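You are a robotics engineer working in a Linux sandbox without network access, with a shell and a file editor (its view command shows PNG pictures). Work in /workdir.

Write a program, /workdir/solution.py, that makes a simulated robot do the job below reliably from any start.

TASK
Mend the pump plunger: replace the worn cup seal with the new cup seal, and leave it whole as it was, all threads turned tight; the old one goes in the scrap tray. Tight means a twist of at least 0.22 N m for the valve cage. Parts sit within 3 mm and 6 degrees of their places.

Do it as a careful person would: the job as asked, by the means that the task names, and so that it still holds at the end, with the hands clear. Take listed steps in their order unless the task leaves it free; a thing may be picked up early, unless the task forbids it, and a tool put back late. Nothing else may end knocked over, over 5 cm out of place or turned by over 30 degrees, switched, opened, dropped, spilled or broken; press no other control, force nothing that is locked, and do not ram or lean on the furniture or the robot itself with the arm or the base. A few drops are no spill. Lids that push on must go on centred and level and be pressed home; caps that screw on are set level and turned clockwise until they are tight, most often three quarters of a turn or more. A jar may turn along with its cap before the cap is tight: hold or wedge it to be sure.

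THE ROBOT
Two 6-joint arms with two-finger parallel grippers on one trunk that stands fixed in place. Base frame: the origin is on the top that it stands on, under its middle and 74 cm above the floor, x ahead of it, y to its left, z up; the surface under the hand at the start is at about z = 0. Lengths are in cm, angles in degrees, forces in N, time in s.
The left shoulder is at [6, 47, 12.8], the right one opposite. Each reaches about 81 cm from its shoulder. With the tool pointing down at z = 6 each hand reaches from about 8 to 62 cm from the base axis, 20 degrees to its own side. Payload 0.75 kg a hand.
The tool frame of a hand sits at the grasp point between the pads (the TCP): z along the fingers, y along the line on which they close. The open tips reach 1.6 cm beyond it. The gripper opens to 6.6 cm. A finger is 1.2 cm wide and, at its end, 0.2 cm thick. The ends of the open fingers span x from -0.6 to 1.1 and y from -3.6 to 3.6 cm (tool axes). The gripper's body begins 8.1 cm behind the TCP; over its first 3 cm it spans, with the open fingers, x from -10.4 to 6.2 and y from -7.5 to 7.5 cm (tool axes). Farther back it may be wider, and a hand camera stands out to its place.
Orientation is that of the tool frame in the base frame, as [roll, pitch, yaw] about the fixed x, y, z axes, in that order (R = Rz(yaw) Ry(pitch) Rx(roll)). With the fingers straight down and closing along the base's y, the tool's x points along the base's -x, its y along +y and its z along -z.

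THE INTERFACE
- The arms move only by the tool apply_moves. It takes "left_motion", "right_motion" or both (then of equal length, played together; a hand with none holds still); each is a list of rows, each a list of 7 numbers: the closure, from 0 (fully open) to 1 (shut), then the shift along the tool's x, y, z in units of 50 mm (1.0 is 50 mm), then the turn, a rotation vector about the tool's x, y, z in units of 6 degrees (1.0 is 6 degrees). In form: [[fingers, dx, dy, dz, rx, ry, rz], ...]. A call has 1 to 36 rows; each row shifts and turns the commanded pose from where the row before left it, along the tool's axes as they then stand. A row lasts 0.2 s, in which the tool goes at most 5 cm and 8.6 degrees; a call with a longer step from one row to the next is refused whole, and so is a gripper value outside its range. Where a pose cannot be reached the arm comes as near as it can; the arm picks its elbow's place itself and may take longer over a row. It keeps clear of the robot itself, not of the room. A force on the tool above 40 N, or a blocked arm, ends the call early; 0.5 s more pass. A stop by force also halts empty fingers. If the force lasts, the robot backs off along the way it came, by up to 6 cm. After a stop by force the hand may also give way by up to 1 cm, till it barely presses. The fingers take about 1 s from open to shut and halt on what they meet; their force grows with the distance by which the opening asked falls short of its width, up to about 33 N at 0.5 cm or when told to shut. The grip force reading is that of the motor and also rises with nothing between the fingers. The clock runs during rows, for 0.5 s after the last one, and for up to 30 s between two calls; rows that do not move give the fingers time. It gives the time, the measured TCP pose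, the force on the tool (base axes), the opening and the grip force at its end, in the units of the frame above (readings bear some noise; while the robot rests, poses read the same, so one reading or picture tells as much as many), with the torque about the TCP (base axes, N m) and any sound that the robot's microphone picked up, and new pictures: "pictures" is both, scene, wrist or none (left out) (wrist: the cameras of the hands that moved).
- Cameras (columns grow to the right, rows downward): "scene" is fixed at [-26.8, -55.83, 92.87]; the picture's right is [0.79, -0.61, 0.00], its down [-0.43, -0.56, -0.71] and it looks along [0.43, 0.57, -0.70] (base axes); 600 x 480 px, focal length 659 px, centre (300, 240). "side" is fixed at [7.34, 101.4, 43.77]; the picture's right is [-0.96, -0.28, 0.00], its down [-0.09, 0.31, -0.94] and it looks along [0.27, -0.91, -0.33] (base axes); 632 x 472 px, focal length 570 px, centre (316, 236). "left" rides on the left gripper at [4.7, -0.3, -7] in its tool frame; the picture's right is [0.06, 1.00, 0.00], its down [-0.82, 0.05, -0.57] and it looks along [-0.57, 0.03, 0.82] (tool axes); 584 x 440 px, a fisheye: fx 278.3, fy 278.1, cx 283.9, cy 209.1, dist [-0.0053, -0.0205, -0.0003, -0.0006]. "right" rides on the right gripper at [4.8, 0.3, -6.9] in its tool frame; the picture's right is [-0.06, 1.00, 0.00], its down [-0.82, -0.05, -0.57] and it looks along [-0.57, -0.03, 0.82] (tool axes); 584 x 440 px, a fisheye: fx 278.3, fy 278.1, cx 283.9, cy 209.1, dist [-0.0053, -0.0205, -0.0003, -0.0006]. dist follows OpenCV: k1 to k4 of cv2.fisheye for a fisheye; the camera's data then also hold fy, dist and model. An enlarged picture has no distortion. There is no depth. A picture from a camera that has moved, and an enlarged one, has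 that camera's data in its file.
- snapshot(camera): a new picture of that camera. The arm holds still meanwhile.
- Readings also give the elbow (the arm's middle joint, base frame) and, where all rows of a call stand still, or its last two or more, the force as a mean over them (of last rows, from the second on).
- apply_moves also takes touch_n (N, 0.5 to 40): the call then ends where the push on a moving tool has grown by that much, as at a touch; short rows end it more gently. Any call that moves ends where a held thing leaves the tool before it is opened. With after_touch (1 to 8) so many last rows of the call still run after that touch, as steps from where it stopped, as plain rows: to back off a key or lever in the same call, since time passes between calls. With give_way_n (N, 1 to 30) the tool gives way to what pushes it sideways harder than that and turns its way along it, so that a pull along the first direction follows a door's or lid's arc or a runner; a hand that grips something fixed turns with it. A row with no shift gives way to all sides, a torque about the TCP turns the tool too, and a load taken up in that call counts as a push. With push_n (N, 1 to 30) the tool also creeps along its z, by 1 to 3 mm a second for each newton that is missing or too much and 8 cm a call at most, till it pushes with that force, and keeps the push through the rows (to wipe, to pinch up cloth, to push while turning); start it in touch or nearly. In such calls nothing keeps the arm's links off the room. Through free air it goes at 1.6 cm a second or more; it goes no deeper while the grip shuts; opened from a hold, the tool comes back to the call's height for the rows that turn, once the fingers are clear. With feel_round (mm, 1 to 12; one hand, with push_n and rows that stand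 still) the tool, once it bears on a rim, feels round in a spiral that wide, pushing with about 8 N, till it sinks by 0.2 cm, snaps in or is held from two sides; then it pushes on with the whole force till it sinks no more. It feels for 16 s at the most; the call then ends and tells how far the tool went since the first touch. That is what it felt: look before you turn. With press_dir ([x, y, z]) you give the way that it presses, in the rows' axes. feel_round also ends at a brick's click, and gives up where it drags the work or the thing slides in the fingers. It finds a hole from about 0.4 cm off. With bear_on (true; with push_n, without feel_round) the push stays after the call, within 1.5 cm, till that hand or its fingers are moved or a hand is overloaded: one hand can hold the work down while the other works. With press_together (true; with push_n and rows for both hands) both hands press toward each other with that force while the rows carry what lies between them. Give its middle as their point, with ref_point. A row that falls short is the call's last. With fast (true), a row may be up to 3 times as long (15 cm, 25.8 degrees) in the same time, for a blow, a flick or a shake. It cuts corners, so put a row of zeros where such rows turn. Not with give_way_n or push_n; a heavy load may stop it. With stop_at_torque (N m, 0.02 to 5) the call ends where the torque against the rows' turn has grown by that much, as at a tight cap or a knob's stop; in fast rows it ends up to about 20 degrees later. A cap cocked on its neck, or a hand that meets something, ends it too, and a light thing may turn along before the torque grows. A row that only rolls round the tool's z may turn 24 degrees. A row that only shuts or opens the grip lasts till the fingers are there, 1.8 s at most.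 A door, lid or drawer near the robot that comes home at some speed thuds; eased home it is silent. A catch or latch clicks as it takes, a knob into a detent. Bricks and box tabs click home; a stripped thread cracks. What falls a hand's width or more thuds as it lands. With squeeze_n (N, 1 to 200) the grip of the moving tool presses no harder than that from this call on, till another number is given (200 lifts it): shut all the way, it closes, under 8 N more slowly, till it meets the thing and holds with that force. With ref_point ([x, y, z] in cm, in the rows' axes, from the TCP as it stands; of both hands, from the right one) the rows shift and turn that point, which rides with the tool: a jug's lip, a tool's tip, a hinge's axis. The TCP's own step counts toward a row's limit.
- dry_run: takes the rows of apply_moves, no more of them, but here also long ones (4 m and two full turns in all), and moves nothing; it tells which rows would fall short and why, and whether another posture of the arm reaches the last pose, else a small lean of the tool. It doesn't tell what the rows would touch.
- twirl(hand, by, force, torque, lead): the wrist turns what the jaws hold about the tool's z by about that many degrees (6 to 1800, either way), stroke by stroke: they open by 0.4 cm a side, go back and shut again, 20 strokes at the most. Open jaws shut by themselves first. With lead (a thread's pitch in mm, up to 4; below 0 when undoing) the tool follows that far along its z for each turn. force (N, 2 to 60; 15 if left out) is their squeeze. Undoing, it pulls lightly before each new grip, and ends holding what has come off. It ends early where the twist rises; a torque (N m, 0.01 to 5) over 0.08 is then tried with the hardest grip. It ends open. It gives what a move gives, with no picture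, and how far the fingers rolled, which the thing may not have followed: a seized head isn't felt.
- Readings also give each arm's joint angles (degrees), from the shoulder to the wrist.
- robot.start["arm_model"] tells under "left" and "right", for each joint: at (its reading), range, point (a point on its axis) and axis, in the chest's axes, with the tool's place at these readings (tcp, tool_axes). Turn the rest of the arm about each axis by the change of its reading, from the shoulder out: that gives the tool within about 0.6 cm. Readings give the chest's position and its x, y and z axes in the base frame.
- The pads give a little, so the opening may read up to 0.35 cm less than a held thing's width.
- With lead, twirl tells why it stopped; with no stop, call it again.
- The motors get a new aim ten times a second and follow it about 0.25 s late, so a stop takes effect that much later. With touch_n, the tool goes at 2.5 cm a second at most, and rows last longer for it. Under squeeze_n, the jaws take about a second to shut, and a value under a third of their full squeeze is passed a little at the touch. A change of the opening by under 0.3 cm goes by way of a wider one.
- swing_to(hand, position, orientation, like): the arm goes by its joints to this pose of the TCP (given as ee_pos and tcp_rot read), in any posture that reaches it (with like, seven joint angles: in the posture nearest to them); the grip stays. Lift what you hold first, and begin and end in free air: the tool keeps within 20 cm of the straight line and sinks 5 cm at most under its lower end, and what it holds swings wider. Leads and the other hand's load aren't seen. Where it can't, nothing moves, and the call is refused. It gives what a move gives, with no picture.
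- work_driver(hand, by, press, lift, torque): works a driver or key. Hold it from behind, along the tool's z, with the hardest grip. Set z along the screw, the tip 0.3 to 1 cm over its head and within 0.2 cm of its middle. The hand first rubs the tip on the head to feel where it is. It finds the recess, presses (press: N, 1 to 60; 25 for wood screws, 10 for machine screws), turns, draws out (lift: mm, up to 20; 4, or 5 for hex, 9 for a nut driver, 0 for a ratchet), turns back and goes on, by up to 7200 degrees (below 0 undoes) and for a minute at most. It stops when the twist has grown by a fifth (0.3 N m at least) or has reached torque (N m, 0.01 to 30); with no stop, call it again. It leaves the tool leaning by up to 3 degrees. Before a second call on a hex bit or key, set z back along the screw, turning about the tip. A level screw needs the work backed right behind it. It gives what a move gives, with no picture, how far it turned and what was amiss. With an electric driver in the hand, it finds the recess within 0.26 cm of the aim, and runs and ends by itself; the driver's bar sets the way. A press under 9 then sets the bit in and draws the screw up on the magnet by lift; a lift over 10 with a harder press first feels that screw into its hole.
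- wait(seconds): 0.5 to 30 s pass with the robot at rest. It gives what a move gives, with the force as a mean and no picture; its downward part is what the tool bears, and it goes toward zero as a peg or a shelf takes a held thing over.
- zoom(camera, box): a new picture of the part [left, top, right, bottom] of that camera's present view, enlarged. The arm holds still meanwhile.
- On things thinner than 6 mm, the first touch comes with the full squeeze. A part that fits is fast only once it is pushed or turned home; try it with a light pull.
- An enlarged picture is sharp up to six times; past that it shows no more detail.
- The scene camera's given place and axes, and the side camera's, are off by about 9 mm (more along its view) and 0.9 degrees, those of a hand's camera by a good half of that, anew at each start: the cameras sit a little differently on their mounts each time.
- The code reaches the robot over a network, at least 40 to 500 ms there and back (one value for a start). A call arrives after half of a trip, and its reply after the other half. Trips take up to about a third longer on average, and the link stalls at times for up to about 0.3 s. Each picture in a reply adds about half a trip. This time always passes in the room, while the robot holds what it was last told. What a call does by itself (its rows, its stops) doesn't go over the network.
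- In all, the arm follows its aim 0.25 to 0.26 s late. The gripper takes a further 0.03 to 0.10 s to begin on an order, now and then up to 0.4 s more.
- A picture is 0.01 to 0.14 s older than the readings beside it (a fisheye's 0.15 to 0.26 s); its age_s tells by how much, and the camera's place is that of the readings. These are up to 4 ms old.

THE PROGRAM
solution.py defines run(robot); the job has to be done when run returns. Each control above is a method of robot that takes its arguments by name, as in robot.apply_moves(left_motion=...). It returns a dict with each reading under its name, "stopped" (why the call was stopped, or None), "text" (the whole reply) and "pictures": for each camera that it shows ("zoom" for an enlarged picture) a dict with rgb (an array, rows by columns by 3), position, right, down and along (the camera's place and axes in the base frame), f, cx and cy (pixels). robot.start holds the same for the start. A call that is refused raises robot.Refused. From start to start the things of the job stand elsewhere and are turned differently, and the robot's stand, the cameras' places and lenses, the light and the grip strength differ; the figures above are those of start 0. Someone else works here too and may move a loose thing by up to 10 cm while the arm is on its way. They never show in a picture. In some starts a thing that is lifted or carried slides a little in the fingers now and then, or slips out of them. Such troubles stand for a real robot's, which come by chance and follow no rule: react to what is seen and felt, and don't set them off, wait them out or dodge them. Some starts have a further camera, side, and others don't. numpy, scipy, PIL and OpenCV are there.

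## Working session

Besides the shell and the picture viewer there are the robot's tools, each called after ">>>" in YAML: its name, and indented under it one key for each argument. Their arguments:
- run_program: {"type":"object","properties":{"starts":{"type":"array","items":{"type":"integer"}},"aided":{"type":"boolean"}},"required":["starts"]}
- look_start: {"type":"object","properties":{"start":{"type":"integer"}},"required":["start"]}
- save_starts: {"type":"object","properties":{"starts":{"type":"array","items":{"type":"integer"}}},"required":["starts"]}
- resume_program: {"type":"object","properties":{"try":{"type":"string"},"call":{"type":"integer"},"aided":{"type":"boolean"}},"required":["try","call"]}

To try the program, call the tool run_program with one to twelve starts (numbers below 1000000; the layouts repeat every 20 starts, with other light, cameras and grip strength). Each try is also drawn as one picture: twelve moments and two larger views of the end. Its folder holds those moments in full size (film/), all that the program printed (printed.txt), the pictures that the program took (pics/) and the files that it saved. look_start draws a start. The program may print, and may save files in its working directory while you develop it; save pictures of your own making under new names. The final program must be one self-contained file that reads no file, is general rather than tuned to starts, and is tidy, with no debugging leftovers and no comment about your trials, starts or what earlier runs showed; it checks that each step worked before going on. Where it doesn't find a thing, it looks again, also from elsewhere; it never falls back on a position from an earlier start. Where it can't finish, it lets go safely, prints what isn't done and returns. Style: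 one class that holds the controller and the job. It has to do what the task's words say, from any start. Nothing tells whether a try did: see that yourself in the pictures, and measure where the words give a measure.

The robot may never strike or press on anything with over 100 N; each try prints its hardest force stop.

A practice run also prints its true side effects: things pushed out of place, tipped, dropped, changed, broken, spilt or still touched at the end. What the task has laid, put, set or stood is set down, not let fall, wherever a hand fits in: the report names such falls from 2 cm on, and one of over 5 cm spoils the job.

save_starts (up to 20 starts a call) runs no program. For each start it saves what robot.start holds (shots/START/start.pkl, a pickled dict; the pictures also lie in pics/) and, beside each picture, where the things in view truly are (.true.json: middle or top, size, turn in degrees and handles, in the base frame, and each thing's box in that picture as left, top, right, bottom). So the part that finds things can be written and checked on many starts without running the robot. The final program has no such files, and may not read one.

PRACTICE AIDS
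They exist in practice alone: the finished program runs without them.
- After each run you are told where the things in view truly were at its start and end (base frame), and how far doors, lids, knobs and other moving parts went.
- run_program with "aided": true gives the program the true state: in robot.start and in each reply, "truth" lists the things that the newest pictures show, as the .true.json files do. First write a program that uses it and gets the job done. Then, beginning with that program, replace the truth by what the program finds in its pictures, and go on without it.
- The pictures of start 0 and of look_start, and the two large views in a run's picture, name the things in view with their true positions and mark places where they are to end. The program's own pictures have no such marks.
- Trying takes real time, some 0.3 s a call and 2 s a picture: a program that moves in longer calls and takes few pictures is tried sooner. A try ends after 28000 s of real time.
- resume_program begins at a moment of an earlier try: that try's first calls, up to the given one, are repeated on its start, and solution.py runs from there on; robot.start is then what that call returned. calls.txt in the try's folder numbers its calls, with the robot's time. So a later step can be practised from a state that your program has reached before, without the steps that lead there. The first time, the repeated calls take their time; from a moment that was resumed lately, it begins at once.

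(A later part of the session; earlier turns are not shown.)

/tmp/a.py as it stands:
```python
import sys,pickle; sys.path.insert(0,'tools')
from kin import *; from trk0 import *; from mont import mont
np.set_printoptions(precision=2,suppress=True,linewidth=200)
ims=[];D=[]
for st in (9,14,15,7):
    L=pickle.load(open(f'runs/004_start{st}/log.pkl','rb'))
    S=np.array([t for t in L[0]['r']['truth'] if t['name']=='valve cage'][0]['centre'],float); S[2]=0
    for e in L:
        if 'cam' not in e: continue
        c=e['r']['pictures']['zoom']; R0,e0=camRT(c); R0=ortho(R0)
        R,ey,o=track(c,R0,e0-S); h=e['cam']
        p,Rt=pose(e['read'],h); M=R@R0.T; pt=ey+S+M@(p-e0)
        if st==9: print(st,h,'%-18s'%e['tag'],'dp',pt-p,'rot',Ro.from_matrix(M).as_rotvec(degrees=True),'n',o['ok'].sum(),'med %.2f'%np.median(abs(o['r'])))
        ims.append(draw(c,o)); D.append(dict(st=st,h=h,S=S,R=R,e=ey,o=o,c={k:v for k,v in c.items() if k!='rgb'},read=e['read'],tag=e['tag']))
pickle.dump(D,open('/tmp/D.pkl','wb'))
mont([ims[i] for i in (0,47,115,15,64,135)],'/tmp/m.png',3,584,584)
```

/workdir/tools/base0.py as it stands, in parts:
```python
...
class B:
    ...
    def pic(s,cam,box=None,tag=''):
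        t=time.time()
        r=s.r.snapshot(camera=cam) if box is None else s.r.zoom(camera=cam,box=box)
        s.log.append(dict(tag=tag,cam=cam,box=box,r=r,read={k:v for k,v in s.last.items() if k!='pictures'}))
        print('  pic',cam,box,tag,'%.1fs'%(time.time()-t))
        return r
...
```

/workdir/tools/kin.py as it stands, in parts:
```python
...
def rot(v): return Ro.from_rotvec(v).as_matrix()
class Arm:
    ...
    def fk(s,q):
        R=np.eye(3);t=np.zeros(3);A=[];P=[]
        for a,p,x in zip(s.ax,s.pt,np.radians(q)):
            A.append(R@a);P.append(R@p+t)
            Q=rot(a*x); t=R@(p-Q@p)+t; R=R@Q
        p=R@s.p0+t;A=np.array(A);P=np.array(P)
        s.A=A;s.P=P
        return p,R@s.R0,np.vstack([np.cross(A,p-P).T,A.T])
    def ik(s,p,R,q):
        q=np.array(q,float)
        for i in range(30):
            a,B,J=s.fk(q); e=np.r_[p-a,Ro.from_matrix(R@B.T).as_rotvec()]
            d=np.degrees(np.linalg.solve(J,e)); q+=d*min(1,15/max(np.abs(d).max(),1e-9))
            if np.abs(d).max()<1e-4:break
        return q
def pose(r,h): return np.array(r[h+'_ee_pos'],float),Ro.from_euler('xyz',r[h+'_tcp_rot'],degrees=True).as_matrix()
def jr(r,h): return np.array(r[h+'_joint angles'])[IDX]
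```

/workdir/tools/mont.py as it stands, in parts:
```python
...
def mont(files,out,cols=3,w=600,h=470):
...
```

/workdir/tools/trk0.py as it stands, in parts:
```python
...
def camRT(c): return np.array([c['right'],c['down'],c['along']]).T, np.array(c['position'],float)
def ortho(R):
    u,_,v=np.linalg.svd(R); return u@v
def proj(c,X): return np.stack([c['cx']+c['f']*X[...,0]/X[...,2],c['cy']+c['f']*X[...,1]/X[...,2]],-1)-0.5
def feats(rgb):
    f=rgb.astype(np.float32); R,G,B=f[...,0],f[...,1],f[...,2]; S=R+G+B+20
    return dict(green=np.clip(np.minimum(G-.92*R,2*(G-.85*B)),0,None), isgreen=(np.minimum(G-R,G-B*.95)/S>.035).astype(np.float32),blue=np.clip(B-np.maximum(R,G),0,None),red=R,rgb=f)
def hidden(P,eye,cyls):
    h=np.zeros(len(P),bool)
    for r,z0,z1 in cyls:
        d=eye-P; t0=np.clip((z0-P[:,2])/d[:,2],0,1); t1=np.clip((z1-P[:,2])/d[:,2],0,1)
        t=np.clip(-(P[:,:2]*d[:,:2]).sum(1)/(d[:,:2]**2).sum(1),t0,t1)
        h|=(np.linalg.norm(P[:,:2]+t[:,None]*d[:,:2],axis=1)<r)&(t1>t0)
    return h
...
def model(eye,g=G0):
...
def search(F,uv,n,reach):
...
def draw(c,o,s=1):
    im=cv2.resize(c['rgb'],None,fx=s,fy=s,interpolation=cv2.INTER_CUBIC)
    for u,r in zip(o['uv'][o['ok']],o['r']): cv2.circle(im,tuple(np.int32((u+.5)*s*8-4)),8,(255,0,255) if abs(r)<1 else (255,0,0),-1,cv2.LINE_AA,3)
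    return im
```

View /tmp/m.png

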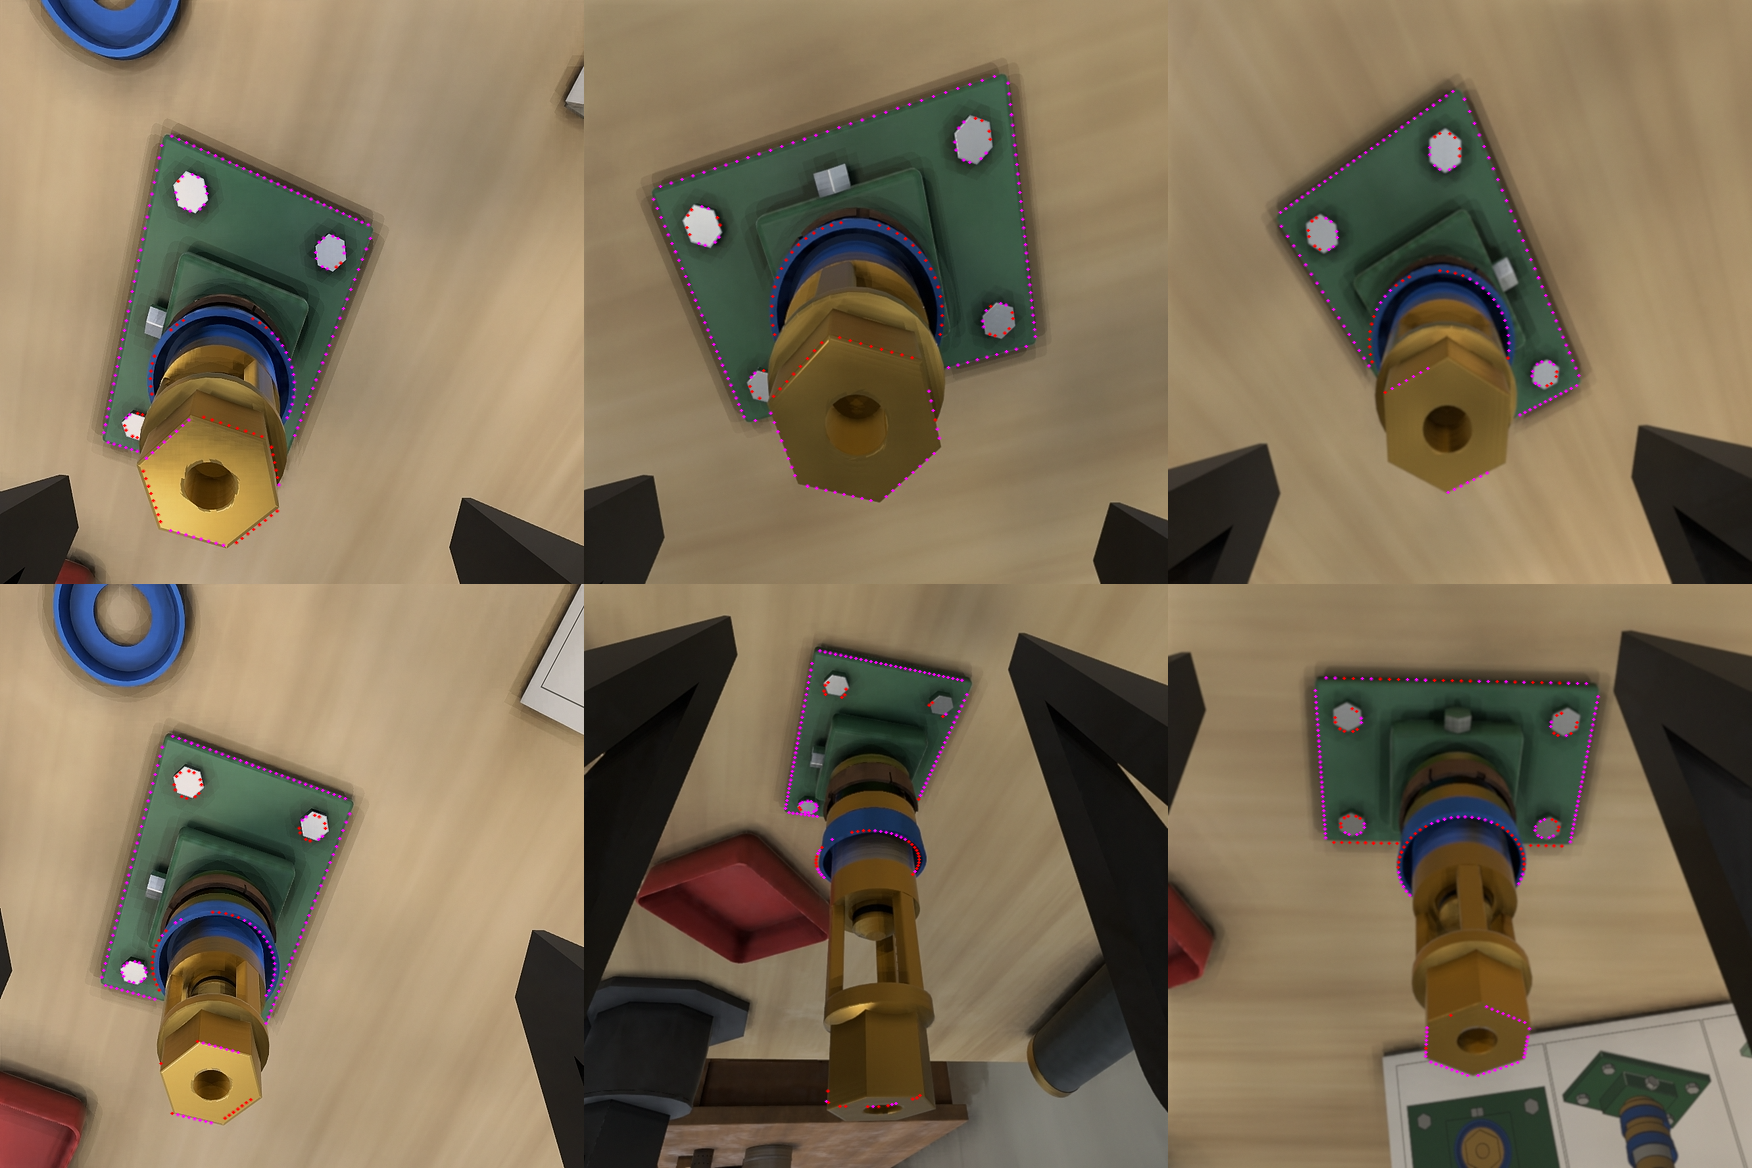

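```bash
cd /workdir; cat > /tmp/ba.py <<'E'
import sys,pickle; sys.path.insert(0,'tools')
from kin import *; from trk0 import *; from mont import mont
from scipy.optimize import least_squares
np.set_printoptions(precision=2,suppress=True,linewidth=200)
D=pickle.load(open('/tmp/D.pkl','rb')); i=0
for st in (9,14,15,7):
    L=pickle.load(open(f'runs/004_start{st}/log.pkl','rb'))
    for e in L:
        if 'cam' in e: D[i]['c']=e['r']['pictures']['zoom']; i+=1
groups={}
for d in D: groups.setdefault((d['st'],d['h']),[]).append(d)
for k,G in groups.items():
    Rs=[];ts=[]
    for d in G:
        p,Rt=pose(d['read'],d['h']); R0,e0=camRT(d['c']); Rs.append(Rt.T@R0); ts.append(Rt.T@(e0-p))
    Rm=ortho(np.mean(Rs,0)); tm=np.mean(ts,0); print(k,tm,np.std(ts,0),Ro.from_matrix(Rm).as_rotvec(degrees=True))
    for d in G:
        R0,e0=camRT(d['c']); Rt=ortho(R0)@Rm.T; d['q']=Arm(d['h']).ik(e0-Rt@tm,Rt,jr(d['read'],d['h'])); d['Rm']=Rm; d['tm']=tm
def pred(d,x):
    A=Arm(d['h']); q=d['q']+x[:6]; a=np.radians(d['q']); 
    l2=np.sin(a[1]+.196); l3=np.sin(a[1]+a[2])
    q[1]+=x[12]*(l2+.6*l3); q[2]+=x[13]*l3
    p,R,_=A.fk(q)
    return R@d['Rm']@rot(np.radians(x[9:12])),p+R@(d['tm']+x[6:9])-d['S']-x[14:17]
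sig=np.r_[[5]*5,.01,[1]*3,[1]*3,1,1,.1,.1,.1]
X={}
def kfit(ws=(.1,.3)):
  for k,G in groups.items():
    def res(x):
        o=[]
        for d in G:
            R,e=pred(d,x); c=np.array([0,0,6.]); o+=[*(d['R']@((c-e)@R-(c-d['e'])@d['R']))/ws[0],*Ro.from_matrix(R@d['R'].T).as_rotvec(degrees=True)/ws[1]]
        return np.r_[o,x/sig]
    s=least_squares(res,X.get(k,np.zeros(17)),loss='soft_l1'); X[k]=s.x; r=s.fun[:-17].reshape(-1,6)*np.repeat(ws,3)
    for d,rr in zip(G,r): d['res']=rr
    print(k,s.x,'| rms',r.std(0))
g=dict(G0); keys=[k for k in g if k not in('by',)]
def assoc(d,R,e,reach):
    c=d['c'];F=feats(c['rgb']);P,T,K=model(e,g)
    uv=proj(c,(P-e)@R); t=proj(c,(P+T*.01-e)@R)-uv; t/=np.linalg.norm(t,axis=1)[:,None]; nn=np.c_[-t[:,1],t[:,0]]
    ok=~hidden(P,e,CY)&(uv.min(1)>4)&(uv.max(1)<580); dd=np.zeros(len(P)); sg=dd.copy()
    seal=np.abs(P[:,2]-g['sz'])<1e-6; K[seal]='blue'
    rad=P[:,:2]/np.linalg.norm(P[:,:2],axis=1)[:,None]; v=e-P; v/=np.linalg.norm(v,axis=1)[:,None]
    ok&=~(seal&((rad*v[:,:2]).sum(1)-.08*v[:,2]>0))
    for kk in set(K[ok]):
        i=ok&(K==kk); dd[i],sg[i]=search(F[kk],uv[i],nn[i],reach)
    ok&=sg>3; d['o']=dict(ok=ok,nn=nn,tg=(uv*nn).sum(1)+dd,e0=e.copy(),uv=uv,K=K); d['R']=R; d['e']=e
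def ba(n=5):
    for it in range(n):
        AA=np.eye(len(keys))*1.; bb=np.zeros(len(keys)); st=[]
        for d in D:
            o=d['o'];ok=o['ok'];c=d['c'];R=d['R'];e=d['e'];nn=o['nn'][ok];P=model(o['e0'],g)[0][ok]
            Xc=(P-e)@R; r=(proj(c,Xc)*nn).sum(1)-o['tg'][ok]; o['r']=r; o['uv'][ok]=proj(c,Xc)
            gX=c['f']/Xc[:,2:]*np.c_[nn,-(nn*Xc[:,:2]).sum(1)/Xc[:,2]]; J=np.c_[-gX@R.T,np.cross(gX,Xc)]
            if it==0: d['dP']=np.array([(model(o['e0'],{**g,k:g[k]+.001})[0][ok]-P)/.001 for k in keys])
            Jg=(d['dP']*(gX@R.T)).sum(2).T
            sc=max(.4,1.5*np.median(np.abs(r)))*(3 if it<2 else 1); w=1/(1+(r/sc)**2)
            A=np.linalg.inv(J.T@(J*w[:,None])); Bm=J.T@(Jg*w[:,None]); b=J.T@(w*r)
            AA+=Jg.T@(Jg*w[:,None])-Bm.T@A@Bm; bb+=Jg.T@(w*r)-Bm.T@A@b; st.append((A,Bm,b))
        dg=-np.linalg.solve(AA,bb)
        for k,v in zip(keys,dg): g[k]+=v
        for d,(A,Bm,b) in zip(D,st):
            dx=-A@(b+Bm@dg); d['e']=d['e']+dx[:3]; d['R']=d['R']@rot(dx[3:])
    print({k:round(float(v),3) for k,v in g.items()},np.mean([np.median(abs(d['o']['r'])) for d in D]))
kfit((.1,1))
for rnd in range(2):
    for k,G in groups.items():
        for d in G: assoc(d,*pred(d,X[k]),6)
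    ba()
    for d in D: assoc(d,d['R'],d['e'],3)
    ba(); kfit((.05,.15))
for d in groups[(9,'left')]: print(d['tag'],d['res'])
mont([draw(D[i]['c'],D[i]['o']) for i in (0,47,115,15,64,135)],'/tmp/m.png',3,584,584)
pickle.dump((D,X,g),open('/tmp/D2.pkl','wb'))
E
time python3 /tmp/ba.py | tail -48
```

```text
(9, 'left') [ 0.71  0.21  1.84 -3.59  0.48 -0.    0.59  0.5  -1.31 -0.31 -0.08 -0.06  0.2  -0.27 -0.42  0.01 -0.01] | rms [0.12 0.19 0.08 0.19 0.79 0.08]
(9, 'right') [-2.12 -2.05  3.52  5.01 -0.61 -0.    0.31  0.68 -0.67 -0.61  0.39 -0.44  0.94 -0.51 -0.09  0.06  0.01] | rms [0.1  0.14 0.09 0.32 0.4  0.07]
(14, 'left') [ 0.61 -0.12  2.07 -2.46 -0.91 -0.    0.04  0.5  -0.76 -0.24 -2.53  3.57  0.43 -0.53 -0.09  0.01 -0.  ] | rms [0.1  0.17 0.1  0.43 0.72 0.1 ]
(14, 'right') [ 0.26 -0.33  2.96 -2.59 -0.9  -0.   -0.9  -0.24 -0.51  0.48  0.1  -0.02  0.35 -0.71 -0.13  0.01 -0.  ] | rms [0.09 0.22 0.09 0.41 0.36 0.12]
(15, 'left') [ 0.08 -2.87  2.89  1.2  -3.25  0.   -0.68 -0.62  0.03 -0.06  0.07 -0.29  1.31 -0.32  0.12 -0.01  0.01] | rms [0.08 0.14 0.06 0.28 0.41 0.11]
(15, 'right') [-0.97 -2.85  2.92  2.8  -1.2   0.    0.03  0.48 -1.41 -0.43 -1.    1.11  1.29 -0.55  0.    0.02  0.  ] | rms [0.11 0.18 0.07 0.16 0.65 0.09]
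(7, 'left') [ 0.49 -0.99  3.32 -0.75 -2.8  -0.   -0.58 -0.14  0.21  0.15 -0.    0.17  0.86 -1.67  0.07 -0.01  0.01] | rms [0.14 0.19 0.04 0.3  0.26 0.08]
{'a': 4.478, 'b': 6.48, 't': 0.679, 'bx': 3.0, 'by': 5.0, 'bz': 1.292, 'baf': 1.224, 'sr': 2.56, 'sz': 8.031, 'haf': 2.983, 'hz': 16.131, 't0': 0.468} 0.18971300746612288
{'a': 4.485, 'b': 6.489, 't': 0.606, 'bx': 3.001, 'by': 5.0, 'bz': 1.253, 'baf': 1.225, 'sr': 2.56, 'sz': 8.031, 'haf': 2.983, 'hz': 16.131, 't0': 0.58} 0.11294717847415882
(9, 'left') [ 1.09  0.97 -0.41 -3.8   2.5  -0.    0.53  0.42 -0.07 -0.35  0.06  0.14 -0.35 -0.05 -0.56  0.16 -0.01] | rms [0.04 0.09 0.03 0.22 0.25 0.06]
(9, 'right') [-1.66  0.04  0.91  4.89  1.17 -0.    0.16  0.69  0.23 -0.47  0.24 -0.17 -0.06 -0.61 -0.36  0.4   0.01] | rms [0.04 0.03 0.02 0.08 0.13 0.06]
(14, 'left') [ 0.74  1.29 -0.65 -2.69  1.04 -0.    0.02  0.45  0.28 -0.39 -2.5   3.8  -0.38  0.01 -0.04  0.09  0.  ] | rms [0.05 0.08 0.04 0.23 0.27 0.09]
(14, 'right') [ 0.73  0.33  0.57 -2.58  1.11  0.   -0.94 -0.17  0.68  0.44 -0.07 -0.02 -0.12 -0.28 -0.52 -0.07  0.01] | rms [0.02 0.03 0.04 0.07 0.14 0.09]
(15, 'left') [-0.23 -0.19  0.04  0.92 -1.68  0.   -0.74 -0.52  0.77 -0.11 -0.12 -0.36 -0.05 -0.01  0.62 -0.07  0.02] | rms [0.02 0.04 0.03 0.08 0.15 0.06]
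(15, 'right') [-0.78  0.49 -0.38  2.71  0.46  0.   -0.07  0.42 -0.8  -0.45 -1.    1.41 -0.28 -0.15 -0.02  0.35  0.01] | rms [0.03 0.02 0.04 0.1  0.2  0.07]
(7, 'left') [ 0.46 -0.01  0.02 -1.02 -1.36 -0.   -0.73 -0.06  1.18  0.31 -0.1  -0.02 -0.07  0.21  0.24  0.12  0.02] | rms [0.02 0.04 0.03 0.12 0.14 0.03]
{'a': 4.486, 'b': 6.489, 't': 0.602, 'bx': 3.001, 'by': 5.0, 'bz': 1.25, 'baf': 1.225, 'sr': 2.56, 'sz': 8.031, 'haf': 2.983, 'hz': 16.131, 't0': 0.587} 0.11282799023704991
{'a': 4.485, 'b': 6.489, 't': 0.602, 'bx': 3.001, 'by': 5.0, 'bz': 1.249, 'baf': 1.225, 'sr': 2.56, 'sz': 8.031, 'haf': 2.983, 'hz': 16.131, 't0': 0.588} 0.10940883868579496
(9, 'left') [ 1.21  0.71 -0.05 -3.78  2.32  0.    0.53  0.41 -0.13 -0.33  0.12  0.04 -0.23 -0.12 -0.67  0.16 -0.  ] | rms [0.04 0.03 0.01 0.08 0.2  0.04]
(9, 'right') [-1.67  0.01  0.86  4.9   1.2  -0.    0.16  0.69  0.26 -0.47  0.23 -0.19 -0.06 -0.56 -0.36  0.38  0.01] | rms [0.04 0.03 0.02 0.08 0.11 0.06]
(14, 'left') [ 0.8   1.1  -0.28 -2.69  0.83 -0.    0.02  0.45  0.19 -0.38 -2.48  3.74 -0.27 -0.09 -0.09  0.09  0.01] | rms [0.05 0.03 0.03 0.08 0.25 0.07]
(14, 'right') [ 0.73  0.26  0.62 -2.58  1.08  0.   -0.95 -0.17  0.68  0.45 -0.08 -0.02 -0.09 -0.26 -0.53 -0.09  0.01] | rms [0.02 0.03 0.04 0.07 0.14 0.09]
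(15, 'left') [-0.23 -0.33  0.09  0.91 -1.63  0.   -0.74 -0.52  0.84 -0.11 -0.12 -0.36 -0.01 -0.02  0.61 -0.04  0.02] | rms [0.02 0.04 0.03 0.08 0.17 0.07]
(15, 'right') [-0.79  0.45 -0.39  2.7   0.51  0.   -0.07  0.42 -0.76 -0.45 -1.    1.4  -0.28 -0.15 -0.01  0.33  0.  ] | rms [0.03 0.02 0.04 0.1  0.2  0.07]
(7, 'left') [ 0.47 -0.17  0.14 -1.03 -1.33 -0.   -0.73 -0.06  1.23  0.31 -0.1  -0.02 -0.01  0.16  0.21  0.15  0.02] | rms [0.02 0.04 0.03 0.11 0.14 0.03]
(0, 0, 21, 0) [-0.02  0.03 -0.01  0.05  0.26 -0.01]
(0, 0, 21, 60) [ 0.05 -0.01  0.01  0.13 -0.22  0.02]
(0, 0, 21, 120) [ 0.01 -0.02  0.02  0.03  0.08 -0.02]
(0, 0, 21, 0) [ 0.01 -0.05  0.01  0.07  0.2  -0.02]
(0, 0, 21, -60) [ 0.03 -0.05 -0.   -0.02 -0.17 -0.12]
(0, 0, 21, -120) [ 0.03 -0.   -0.02 -0.13 -0.18  0.01]
(0, 0, 21, 0) [-0.02 -0.    0.01  0.03  0.25  0.02]
(-3, 0, 21, 0) [-0.05 -0.   -0.   -0.01  0.4  -0.01]
(0, 0, 21, 0) [-0.02 -0.   -0.    0.02  0.27  0.01]
(2, 0, 21, 0) [ 0.    0.01 -0.01 -0.02 -0.04  0.02]
(0, 0, 21, 0) [-0.   -0.03  0.01 -0.01  0.05  0.01]
(0, 3, 21, 0) [ 0.05 -0.04 -0.   -0.15 -0.38 -0.03]
(0, 0, 21, 0) [-0.01  0.01  0.01  0.06  0.1   0.01]
(0, -3, 21, 0) [ 0.01  0.02 -0.03  0.05 -0.08  0.04]
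(0, 0, 21, 0) [-0.01 -0.   -0.02  0.02  0.09  0.  ]
(-10, 0, 30, 0) [-0.07  0.02  0.01 -0.06  0.32  0.06]
(-20, 0, 30, 0) [-0.06  0.06  0.01  0.05 -0.07  0.05]
(-20, 0, 18, 0) [ 0.04  0.04  0.    0.04 -0.1   0.01]
(-12, 0, 12, 0) [ 0.07  0.01  0.02 -0.07 -0.   -0.03]
(-12, 0, 20, 0) [-0.    0.   -0.02 -0.08  0.02 -0.02]
(-6, 10, 20, -60) [-0.01 -0.08  0.01 -0.16  0.    0.06]
(-6, -10, 20, 60) [ 0.08  0.05 -0.01  0.03 -0.33  0.03]
(-10, 0, 30, 0) [-0.1  -0.01  0.01 -0.14  0.18  0.03]
real	0m22.475s
user	0m21.219s
sys	0m1.422s
```

```bash
cd /workdir; cat > /tmp/b2.py <<'E'
import sys,pickle; sys.path.insert(0,'tools')
from kin import *; from trk0 import *; from mont import mont
from scipy.optimize import least_squares
np.set_printoptions(precision=2,suppress=True,linewidth=220)
D,X,g=pickle.load(open('/tmp/D2.pkl','rb'))
groups={}
for d in D: groups.setdefault((d['st'],d['h']),[]).append(d)
def pred(d,x):
    A=Arm(d['h']); q=d['q']+x[:6]+x[17:23]*d['dir']; a=np.radians(d['q']); 
    l2=np.sin(a[1]+.196); l3=np.sin(a[1]+a[2])
    q[1]+=x[12]*(l2+.6*l3); q[2]+=x[13]*l3
    p,R,_=A.fk(q)
    return R@d['Rm']@rot(np.radians(x[9:12])),p+R@(d['tm']+x[6:9])-d['S']-x[14:17]-[0,0,.17]
for bl in (1e-4,1):
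  sig=np.r_[[5]*5,3,[1]*3,[.5]*3,1,1,.03,.03,.03,[bl]*6]
  for k,G in groups.items():
    dr=np.zeros(6); ql=None
    for d in G:
        if ql is not None: dr=np.clip(dr+(d['q']-ql)/.15,-1,1)
        d['dir']=dr; ql=d['q']
    G=G[1:]
    def res(x):
        o=[]
        for d in G:
            R,e=pred(d,x); c=np.array([0,0,10.]); o+=[*(d['R']@((c-e)@R-(c-d['e'])@d['R']))/.03,*Ro.from_matrix(R@d['R'].T).as_rotvec(degrees=True)/.1]
        return np.r_[o,x/sig]
    s=least_squares(res,np.zeros(23),x_scale=sig); r=s.fun[:-23].reshape(-1,6)*np.repeat([.3,.1],3)
    print(k,s.x,'| rms mm,deg',r.std(0))
    if bl==1 and k==(9,'left'):
        for d,rr in zip(G,r): print(d['tag'],rr)
E
python3 /tmp/b2.py
```

```text
(9, 'left') [ 0.73  1.23 -0.07 -3.83  2.22 -0.37  0.49  0.46 -0.41 -0.29  0.09  0.06 -0.39 -0.41 -0.21  0.09 -0.01  0.   -0.    0.    0.   -0.    0.  ] | rms mm,deg [0.73 0.61 0.15 0.08 0.2  0.04]
(9, 'right') [-1.97 -0.5   1.13  4.87  1.42 -0.49  0.17  0.66  0.26 -0.49  0.11  0.04  0.12 -0.7  -0.14  0.13  0.01  0.    0.   -0.   -0.    0.   -0.  ] | rms mm,deg [0.66 0.45 0.23 0.08 0.12 0.06]
(14, 'left') [ 0.71  1.16 -0.39 -2.65  0.9  -4.45  0.01  0.08  0.05 -0.36  0.06  0.19 -0.28 -0.12 -0.04  0.06 -0.   -0.   -0.   -0.    0.    0.   -0.  ] | rms mm,deg [0.63 0.35 0.27 0.09 0.25 0.07]
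(14, 'right') [ 0.36  0.64  0.52 -2.62  1.01 -0.3  -0.97 -0.21  0.44  0.48 -0.03 -0.03 -0.22 -0.36 -0.17 -0.05 -0.   -0.    0.   -0.   -0.    0.   -0.  ] | rms mm,deg [0.53 0.45 0.38 0.07 0.16 0.08]
(15, 'left') [ 0.17 -0.86 -0.    0.96 -1.44  0.56 -0.73 -0.56  0.89 -0.13 -0.21 -0.15  0.15  0.22  0.18 -0.03  0.01 -0.    0.   -0.   -0.    0.    0.  ] | rms mm,deg [0.42 0.65 0.34 0.09 0.17 0.07]
(15, 'right') [-0.9  -0.13 -0.1   2.72  0.75  1.59 -0.03  0.28 -0.71 -0.47 -0.04  0.02 -0.1  -0.28 -0.01  0.11  0.    0.    0.   -0.   -0.    0.   -0.  ] | rms mm,deg [0.38 0.32 0.4  0.11 0.2  0.07]
(7, 'left') [ 0.65 -0.14 -0.28 -0.99 -1.31  0.11 -0.73 -0.09  1.1   0.31 -0.06 -0.04 -0.05  0.55  0.08  0.07  0.   -0.   -0.   -0.    0.    0.    0.  ] | rms mm,deg [0.31 0.41 0.34 0.12 0.14 0.03]
(9, 'left') [ 0.71  1.22 -0.   -3.83  2.21 -0.39  0.49  0.46 -0.41 -0.28  0.08  0.06 -0.38 -0.46 -0.2   0.09 -0.01  0.02 -0.    0.01  0.01  0.    0.01] | rms mm,deg [0.72 0.61 0.15 0.08 0.2  0.05]
(0, 0, 21, 60) [ 0.54 -0.51  0.04  0.07 -0.21  0.1 ]
(0, 0, 21, 120) [ 0.37 -0.77  0.18 -0.07  0.07  0.06]
(0, 0, 21, 0) [-0.22 -0.55  0.07  0.06  0.19  0.03]
(0, 0, 21, -60) [ 0.51 -0.38  0.06 -0.02 -0.22 -0.08]
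(0, 0, 21, -120) [ 0.93  0.04 -0.16 -0.18 -0.26  0.05]
(0, 0, 21, 0) [-0.62 -0.13  0.1   0.02  0.22  0.1 ]
(-3, 0, 21, 0) [-0.78  0.04  0.02 -0.01  0.39  0.06]
(0, 0, 21, 0) [-0.64 -0.13 -0.08  0.02  0.24  0.08]
(2, 0, 21, 0) [-0.29 -0.25 -0.05 -0.03 -0.07  0.09]
(0, 0, 21, 0) [-0.3  -0.41  0.22 -0.01  0.03  0.08]
(0, 3, 21, 0) [ 0.26 -0.95  0.05 -0.16 -0.39  0.05]
(0, 0, 21, 0) [-0.39 -0.    0.21  0.05  0.09  0.08]
(0, -3, 21, 0) [ 0.02  0.36 -0.34  0.03 -0.09  0.12]
(0, 0, 21, 0) [-0.66 -0.18 -0.11  0.02  0.08  0.08]
(-10, 0, 30, 0) [-0.72  0.34  0.17 -0.    0.32  0.14]
(-20, 0, 30, 0) [ 0.39  1.26 -0.    0.15 -0.06  0.13]
(-20, 0, 18, 0) [ 1.48  0.87 -0.11  0.14 -0.09  0.07]
(-12, 0, 12, 0) [ 1.15  0.28  0.13 -0.01 -0.    0.02]
(-12, 0, 20, 0) [ 0.41  0.37 -0.32 -0.04  0.03  0.04]
(-6, 10, 20, -60) [ 0.02 -1.37  0.08 -0.14 -0.06  0.12]
(-6, -10, 20, 60) [ 1.6   1.03 -0.19 -0.01 -0.31  0.09]
(-10, 0, 30, 0) [-1.    0.15  0.07 -0.1   0.19  0.11]
(9, 'right') [-2.01 -0.59  0.86  4.86  1.53 -0.5   0.16  0.66  0.33 -0.5   0.1   0.04  0.15 -0.48 -0.13  0.1   0.01  0.05 -0.02 -0.05 -0.04 -0.03  0.03] | rms mm,deg [0.6  0.42 0.23 0.08 0.12 0.07]
(14, 'left') [ 0.74  1.19 -0.51 -2.65  0.92 -4.42  0.01  0.08  0.06 -0.36  0.05  0.18 -0.29 -0.05 -0.05  0.06 -0.   -0.02 -0.01 -0.02  0.01  0.   -0.03] | rms mm,deg [0.62 0.33 0.25 0.08 0.25 0.06]
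(14, 'right') [ 0.37  0.68  0.32 -2.62  1.02 -0.31 -0.96 -0.21  0.44  0.46 -0.03 -0.03 -0.24 -0.18 -0.16 -0.05 -0.   -0.04 -0.   -0.02 -0.03  0.01 -0.04] | rms mm,deg [0.53 0.46 0.33 0.07 0.15 0.07]
(15, 'left') [ 0.24 -0.86 -0.1   0.94 -1.34  0.65 -0.72 -0.56  0.93 -0.16 -0.22 -0.16  0.14  0.24  0.13 -0.03  0.   -0.04 -0.02 -0.05 -0.1  -0.03  0.  ] | rms mm,deg [0.37 0.56 0.3  0.08 0.17 0.08]
(15, 'right') [-0.91 -0.19 -0.34  2.72  0.82  1.59 -0.03  0.28 -0.66 -0.47 -0.05  0.01 -0.07 -0.09 -0.01  0.1   0.    0.01 -0.03 -0.05 -0.02 -0.02 -0.  ] | rms mm,deg [0.39 0.33 0.32 0.11 0.2  0.07]
(7, 'left') [ 0.71 -0.05 -0.54 -1.01 -1.26  0.18 -0.73 -0.08  1.12  0.3  -0.07 -0.05 -0.11  0.73  0.06  0.04  0.   -0.04 -0.01 -0.03  0.01 -0.01  0.02] | rms mm,deg [0.28 0.33 0.29 0.12 0.14 0.05]
```

View /tmp/m.png

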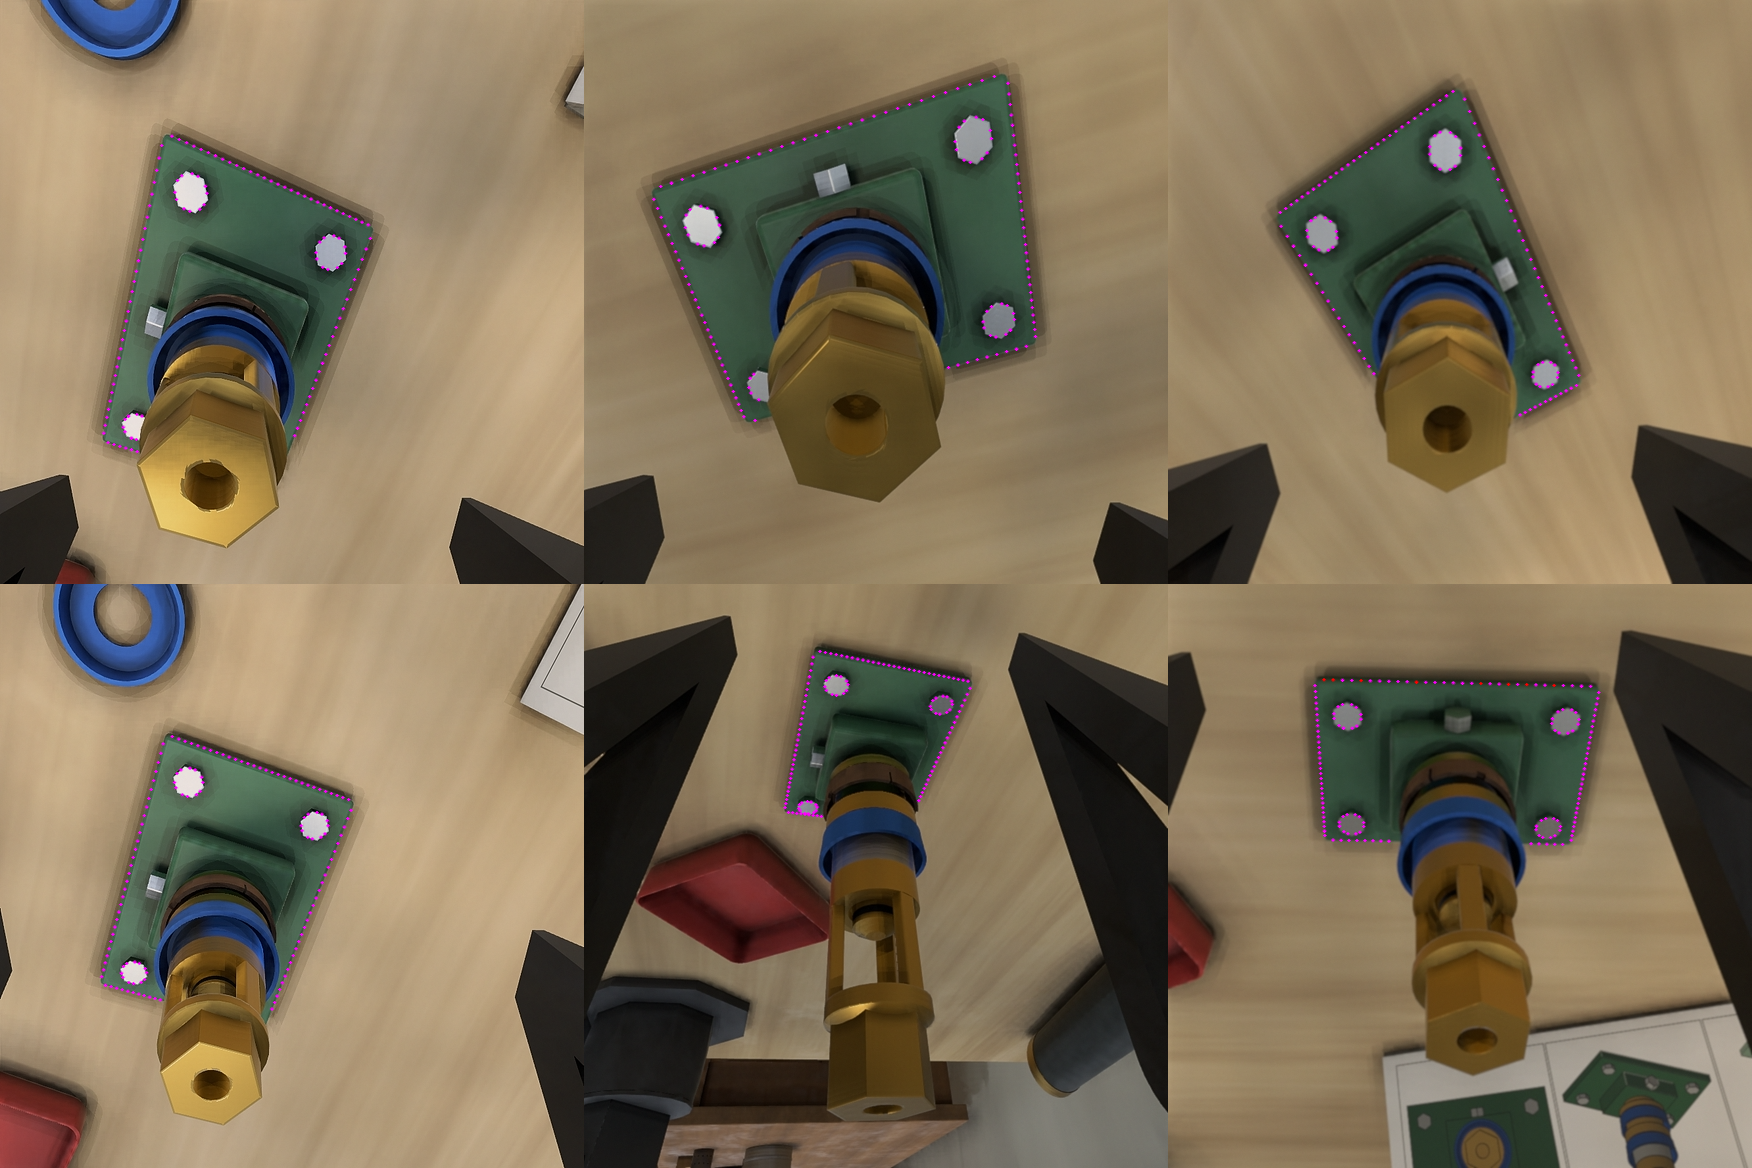

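```bash
cd /workdir; sed -i "s/^G0=.*/G0=dict(a=4.485,b=6.489,t=.75,bx=3,by=5,bz=1.4,baf=1.225,sr=2.55,sz=8.2,haf=3.0,hz=16.3,t0=0.74)/; s/^CY=.*/CY=[(2.6,3.2,7.9),(2.0,8.2,14.3),(1.8,14.3,16.2)]/" tools/trk0.py; sed -i "s/not in('by',)/not in('by','hz')/" /tmp/ba.py; sed -i "s/-\[0,0,.17\]//; s/for bl in (1e-4,1)/for bl in (1e-4,)/; s/if bl==1 and/if /; s/print(k,s.x,/print(k,s.x[:17],/" /tmp/b2.py; python3 /tmp/a.py >/dev/null; python3 /tmp/ba.py | grep "^{" ; python3 /tmp/b2.py
```

```text
{'a': 4.485, 'b': 6.489, 't': 0.655, 'bx': 3.001, 'by': 5.0, 'bz': 1.301, 'baf': 1.225, 'sr': 2.545, 'sz': 8.148, 'haf': 2.941, 'hz': 16.3, 't0': 0.619} 0.1422764925153294
{'a': 4.484, 'b': 6.488, 't': 0.655, 'bx': 3.0, 'by': 5.0, 'bz': 1.301, 'baf': 1.225, 'sr': 2.545, 'sz': 8.147, 'haf': 2.94, 'hz': 16.3, 't0': 0.62} 0.13838403314861678
{'a': 4.484, 'b': 6.488, 't': 0.657, 'bx': 3.001, 'by': 5.0, 'bz': 1.302, 'baf': 1.225, 'sr': 2.546, 'sz': 8.147, 'haf': 2.94, 'hz': 16.3, 't0': 0.621} 0.14294392400250802
{'a': 4.484, 'b': 6.488, 't': 0.655, 'bx': 3.0, 'by': 5.0, 'bz': 1.301, 'baf': 1.225, 'sr': 2.546, 'sz': 8.147, 'haf': 2.94, 'hz': 16.3, 't0': 0.62} 0.13728724909334408
(9, 'left') [ 0.68  1.13  0.37 -3.75  2.19 -0.42  0.48  0.5  -0.3  -0.25  0.03  0.02 -0.33 -0.79 -0.22  0.1  -0.01] | rms mm,deg [0.53 0.65 0.16 0.09 0.06 0.04]
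(0, 0, 21, 60) [ 0.01 -0.86  0.09 -0.07  0.04  0.07]
(0, 0, 21, 120) [ 0.41 -1.02  0.23 -0.19 -0.01  0.04]
(0, 0, 21, 0) [-0.19 -0.79  0.18 -0.04  0.05  0.04]
(0, 0, 21, -60) [ 0.06 -0.29  0.13  0.04 -0.09 -0.05]
(0, 0, 21, -120) [ 0.58  0.27 -0.12 -0.03 -0.16  0.06]
(0, 0, 21, 0) [-0.34 -0.28  0.16 -0.02  0.01  0.08]
(-3, 0, 21, 0) [-0.24  0.26  0.21  0.14  0.01  0.08]
(0, 0, 21, 0) [-0.52 -0.43  0.22 -0.13  0.12  0.06]
(2, 0, 21, 0) [-0.46 -0.34 -0.09 -0.04 -0.04  0.08]
(0, 0, 21, 0) [-0.32 -0.49  0.08 -0.02 -0.04  0.07]
(0, 3, 21, 0) [-0.24 -0.68 -0.09 -0.02 -0.07  0.05]
(0, 0, 21, 0) [-0.3  -0.21  0.07 -0.04 -0.05  0.07]
(0, -3, 21, 0) [-0.22  0.11 -0.28 -0.05 -0.05  0.11]
(0, 0, 21, 0) [-0.34 -0.25 -0.26 -0.05 -0.05  0.07]
(-10, 0, 30, 0) [0.11 0.64 0.06 0.14 0.01 0.17]
(-20, 0, 30, 0) [ 0.54  1.39 -0.02  0.13  0.01  0.14]
(-20, 0, 18, 0) [ 1.27  1.09 -0.08  0.09  0.01  0.1 ]
(-12, 0, 12, 0) [ 1.17 -0.09 -0.05 -0.07 -0.06  0.1 ]
(-12, 0, 20, 0) [ 0.52  0.63 -0.3   0.11 -0.03  0.12]
(-6, 10, 20, -60) [-0.08 -0.9   0.08  0.06  0.01  0.08]
(-6, -10, 20, 60) [ 1.09  0.74 -0.1  -0.12 -0.06  0.07]
(-10, 0, 30, 0) [-0.28  0.5  -0.04  0.13 -0.01  0.15]
(9, 'right') [-2.01 -0.49  1.29  4.85  1.29 -0.53  0.2   0.67  0.28 -0.54  0.1   0.03  0.15 -0.74 -0.1   0.13  0.01] | rms mm,deg [0.49 0.41 0.27 0.1  0.04 0.09]
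(14, 'left') [ 0.66  0.94  0.19 -2.58  0.81 -4.48 -0.03  0.1   0.15 -0.27  0.02  0.16 -0.15 -0.56 -0.06  0.08 -0.  ] | rms mm,deg [0.33 0.31 0.27 0.08 0.06 0.06]
(14, 'right') [ 0.36  0.48  0.71 -2.61  0.97 -0.3  -0.99 -0.23  0.59  0.53 -0.   -0.01 -0.13 -0.5  -0.18 -0.05 -0.  ] | rms mm,deg [0.44 0.46 0.33 0.07 0.06 0.08]
(15, 'left') [ 0.16 -0.78  0.27  0.96 -1.69  0.57 -0.78 -0.55  0.74  0.   -0.23 -0.16  0.24  0.07  0.21 -0.09  0.01] | rms mm,deg [0.42 0.64 0.3  0.12 0.05 0.05]
(15, 'right') [-0.91 -0.55  0.78  2.71  0.37  1.56 -0.15  0.25 -0.84 -0.23 -0.    0.04  0.21 -0.7   0.01  0.1   0.  ] | rms mm,deg [0.26 0.27 0.39 0.07 0.03 0.07]
(7, 'left') [ 0.6   0.04 -0.19 -0.97 -1.66  0.08 -0.75 -0.1   0.94  0.35 -0.04 -0.03 -0.03  0.68  0.12  0.03  0.01] | rms mm,deg [0.31 0.4  0.26 0.06 0.06 0.03]
```

```bash
cd /workdir; cat > /tmp/f.py <<'E'
import sys,pickle; sys.path.insert(0,'tools')
from kin import *; from trk0 import *; from mont import mont
from scipy.optimize import least_squares
np.set_printoptions(precision=3,suppress=True,linewidth=220)
D,X,g=pickle.load(open('/tmp/D2.pkl','rb'))
L=pickle.load(open('runs/003_start0/log.pkl','rb'))
Rm=D[0]['Rm'];tm=D[0]['tm']
V=[(0,e['r']['pictures']['zoom'],e['read']['left_opening'],Rm,tm) for e in L if e.get('box') and e['tag'] in('yaw180','g0.25','g0.50')][2:]
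cal={(9,'left'):[.48,.5,-.3,-.25,.03,.02,-.42],(9,'right'):[.2,.67,.28,-.54,.1,.03,-.53],(14,'left'):[-.03,.1,.15,-.27,.02,.16,-4.48],(14,'right'):[-.99,-.23,.59,.53,0,-.01,-.3],(15,'left'):[-.78,-.55,.74,0,-.23,-.16,.57],(15,'right'):[-.15,.25,-.84,-.23,0,.04,1.56],(7,'left'):[-.75,-.1,.94,.35,-.04,-.03,.08]}
C=[np.zeros(6)]
for i,k in enumerate(cal):
    C.append(np.array(cal[k][:6]))
    for d in D:
        if (d['st'],d['h'])==k and d['tag']=='(-12, 0, 20, 0)': V.append((i+1,d['c'],d['read'][k[1]+'_opening'],d['Rm'],d['tm']))
def fm(p,w):
    xa,ya,xb,yb,ax,ay,bx,by,yo=p; P=[];T=[]
    for s in(-1,1):
        A=np.array([xa,s*(w/2+ya),1.6]);B=np.array([xb,s*(w/2+yb),1.6]);O=np.array([xa,s*(w/2+yo),1.6])
        for u,v in((O+1.3*np.array([ax,s*ay,-1]),O),(A,B),(B,B+1.6*np.array([bx,s*by,-1]))):
            t=np.linspace(.15,.85,10); P.append(u+t[:,None]*(v-u)); T.append(np.tile(-s*(v-u),(10,1)))
    return np.vstack(P),np.vstack(T)
def cam(x,i,Rm,tm):
    c=C[i]+(x[9:15] if i==0 else 0); Z=np.eye(3); dz=0
    if i: Z=rot([0,0,np.radians(x[13+2*i])]); dz=x[14+2*i]
    return Z@Rm@rot(np.radians(c[3:])),Z@(tm+c[:3])+[0,0,dz]
x0=np.r_[.4,0,-.4,0,.25,.3,-.25,0,.2,np.zeros(6+14)]; x=x0.copy()
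sig=np.r_[1,1,1,1,.05,1,.05,1,1,1,1,1,.3,.3,.3,[3,1]*7]
for reach in (50,30,15,6,3,3):
    O=[]
    for i,c,w,Rm,tm in V:
        R,e=cam(x,i,Rm,tm);P,T=fm(x[:9],w);uv=proj(c,(P-e)@R); t=proj(c,(P+T*.01-e)@R)-uv; t/=np.linalg.norm(t,axis=1)[:,None]; nn=-np.c_[-t[:,1],t[:,0]]
        d,s=search(-c['rgb'][...,0].astype(np.float32),uv,nn,reach); ok=(s>8)&(uv.min(1)>4)&(uv.max(1)<580); O.append((nn,(uv*nn).sum(1)+d,ok,uv))
    def res(x):
        o=[]
        for (i,c,w,Rm,tm),(nn,tg,ok,_) in zip(V,O):
            R,e=cam(x,i,Rm,tm);o.append(((proj(c,(fm(x[:9],w)[0]-e)@R)*nn).sum(1)-tg)[ok])
        return np.r_[np.concatenate(o),(x-x0)/sig]
    s=least_squares(res,x,loss='soft_l1'); x=s.x; print(reach,np.median(abs(s.fun)),len(s.fun))
print(x[:9],x[9:15],x[15:].reshape(-1,2).T,sep='\n')
mont([draw(V[i][1],dict(uv=O[i][3],ok=O[i][2],r=np.zeros(60))) for i in (0,2,3,6)],'/tmp/m.png',4,480,480)
E
python3 /tmp/f.py
```

```text
50 0.6681735840699758 612
30 0.5921240329014914 590
15 0.5717126416778058 593
6 0.564450269255957 583
3 0.4385056537771419 531
3 0.4424879323113373 535
[ 0.863  0.003 -0.143 -0.001  0.189  0.464 -0.325  0.083  0.134]
[ 0.161 -0.385 -0.136  0.119  0.159  0.329]
[[ 0.303 -0.344  0.008 -0.105  0.366 -0.265 -0.862]
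 [ 0.114 -0.051  0.169  0.32  -0.293 -0.082 -0.018]]
```

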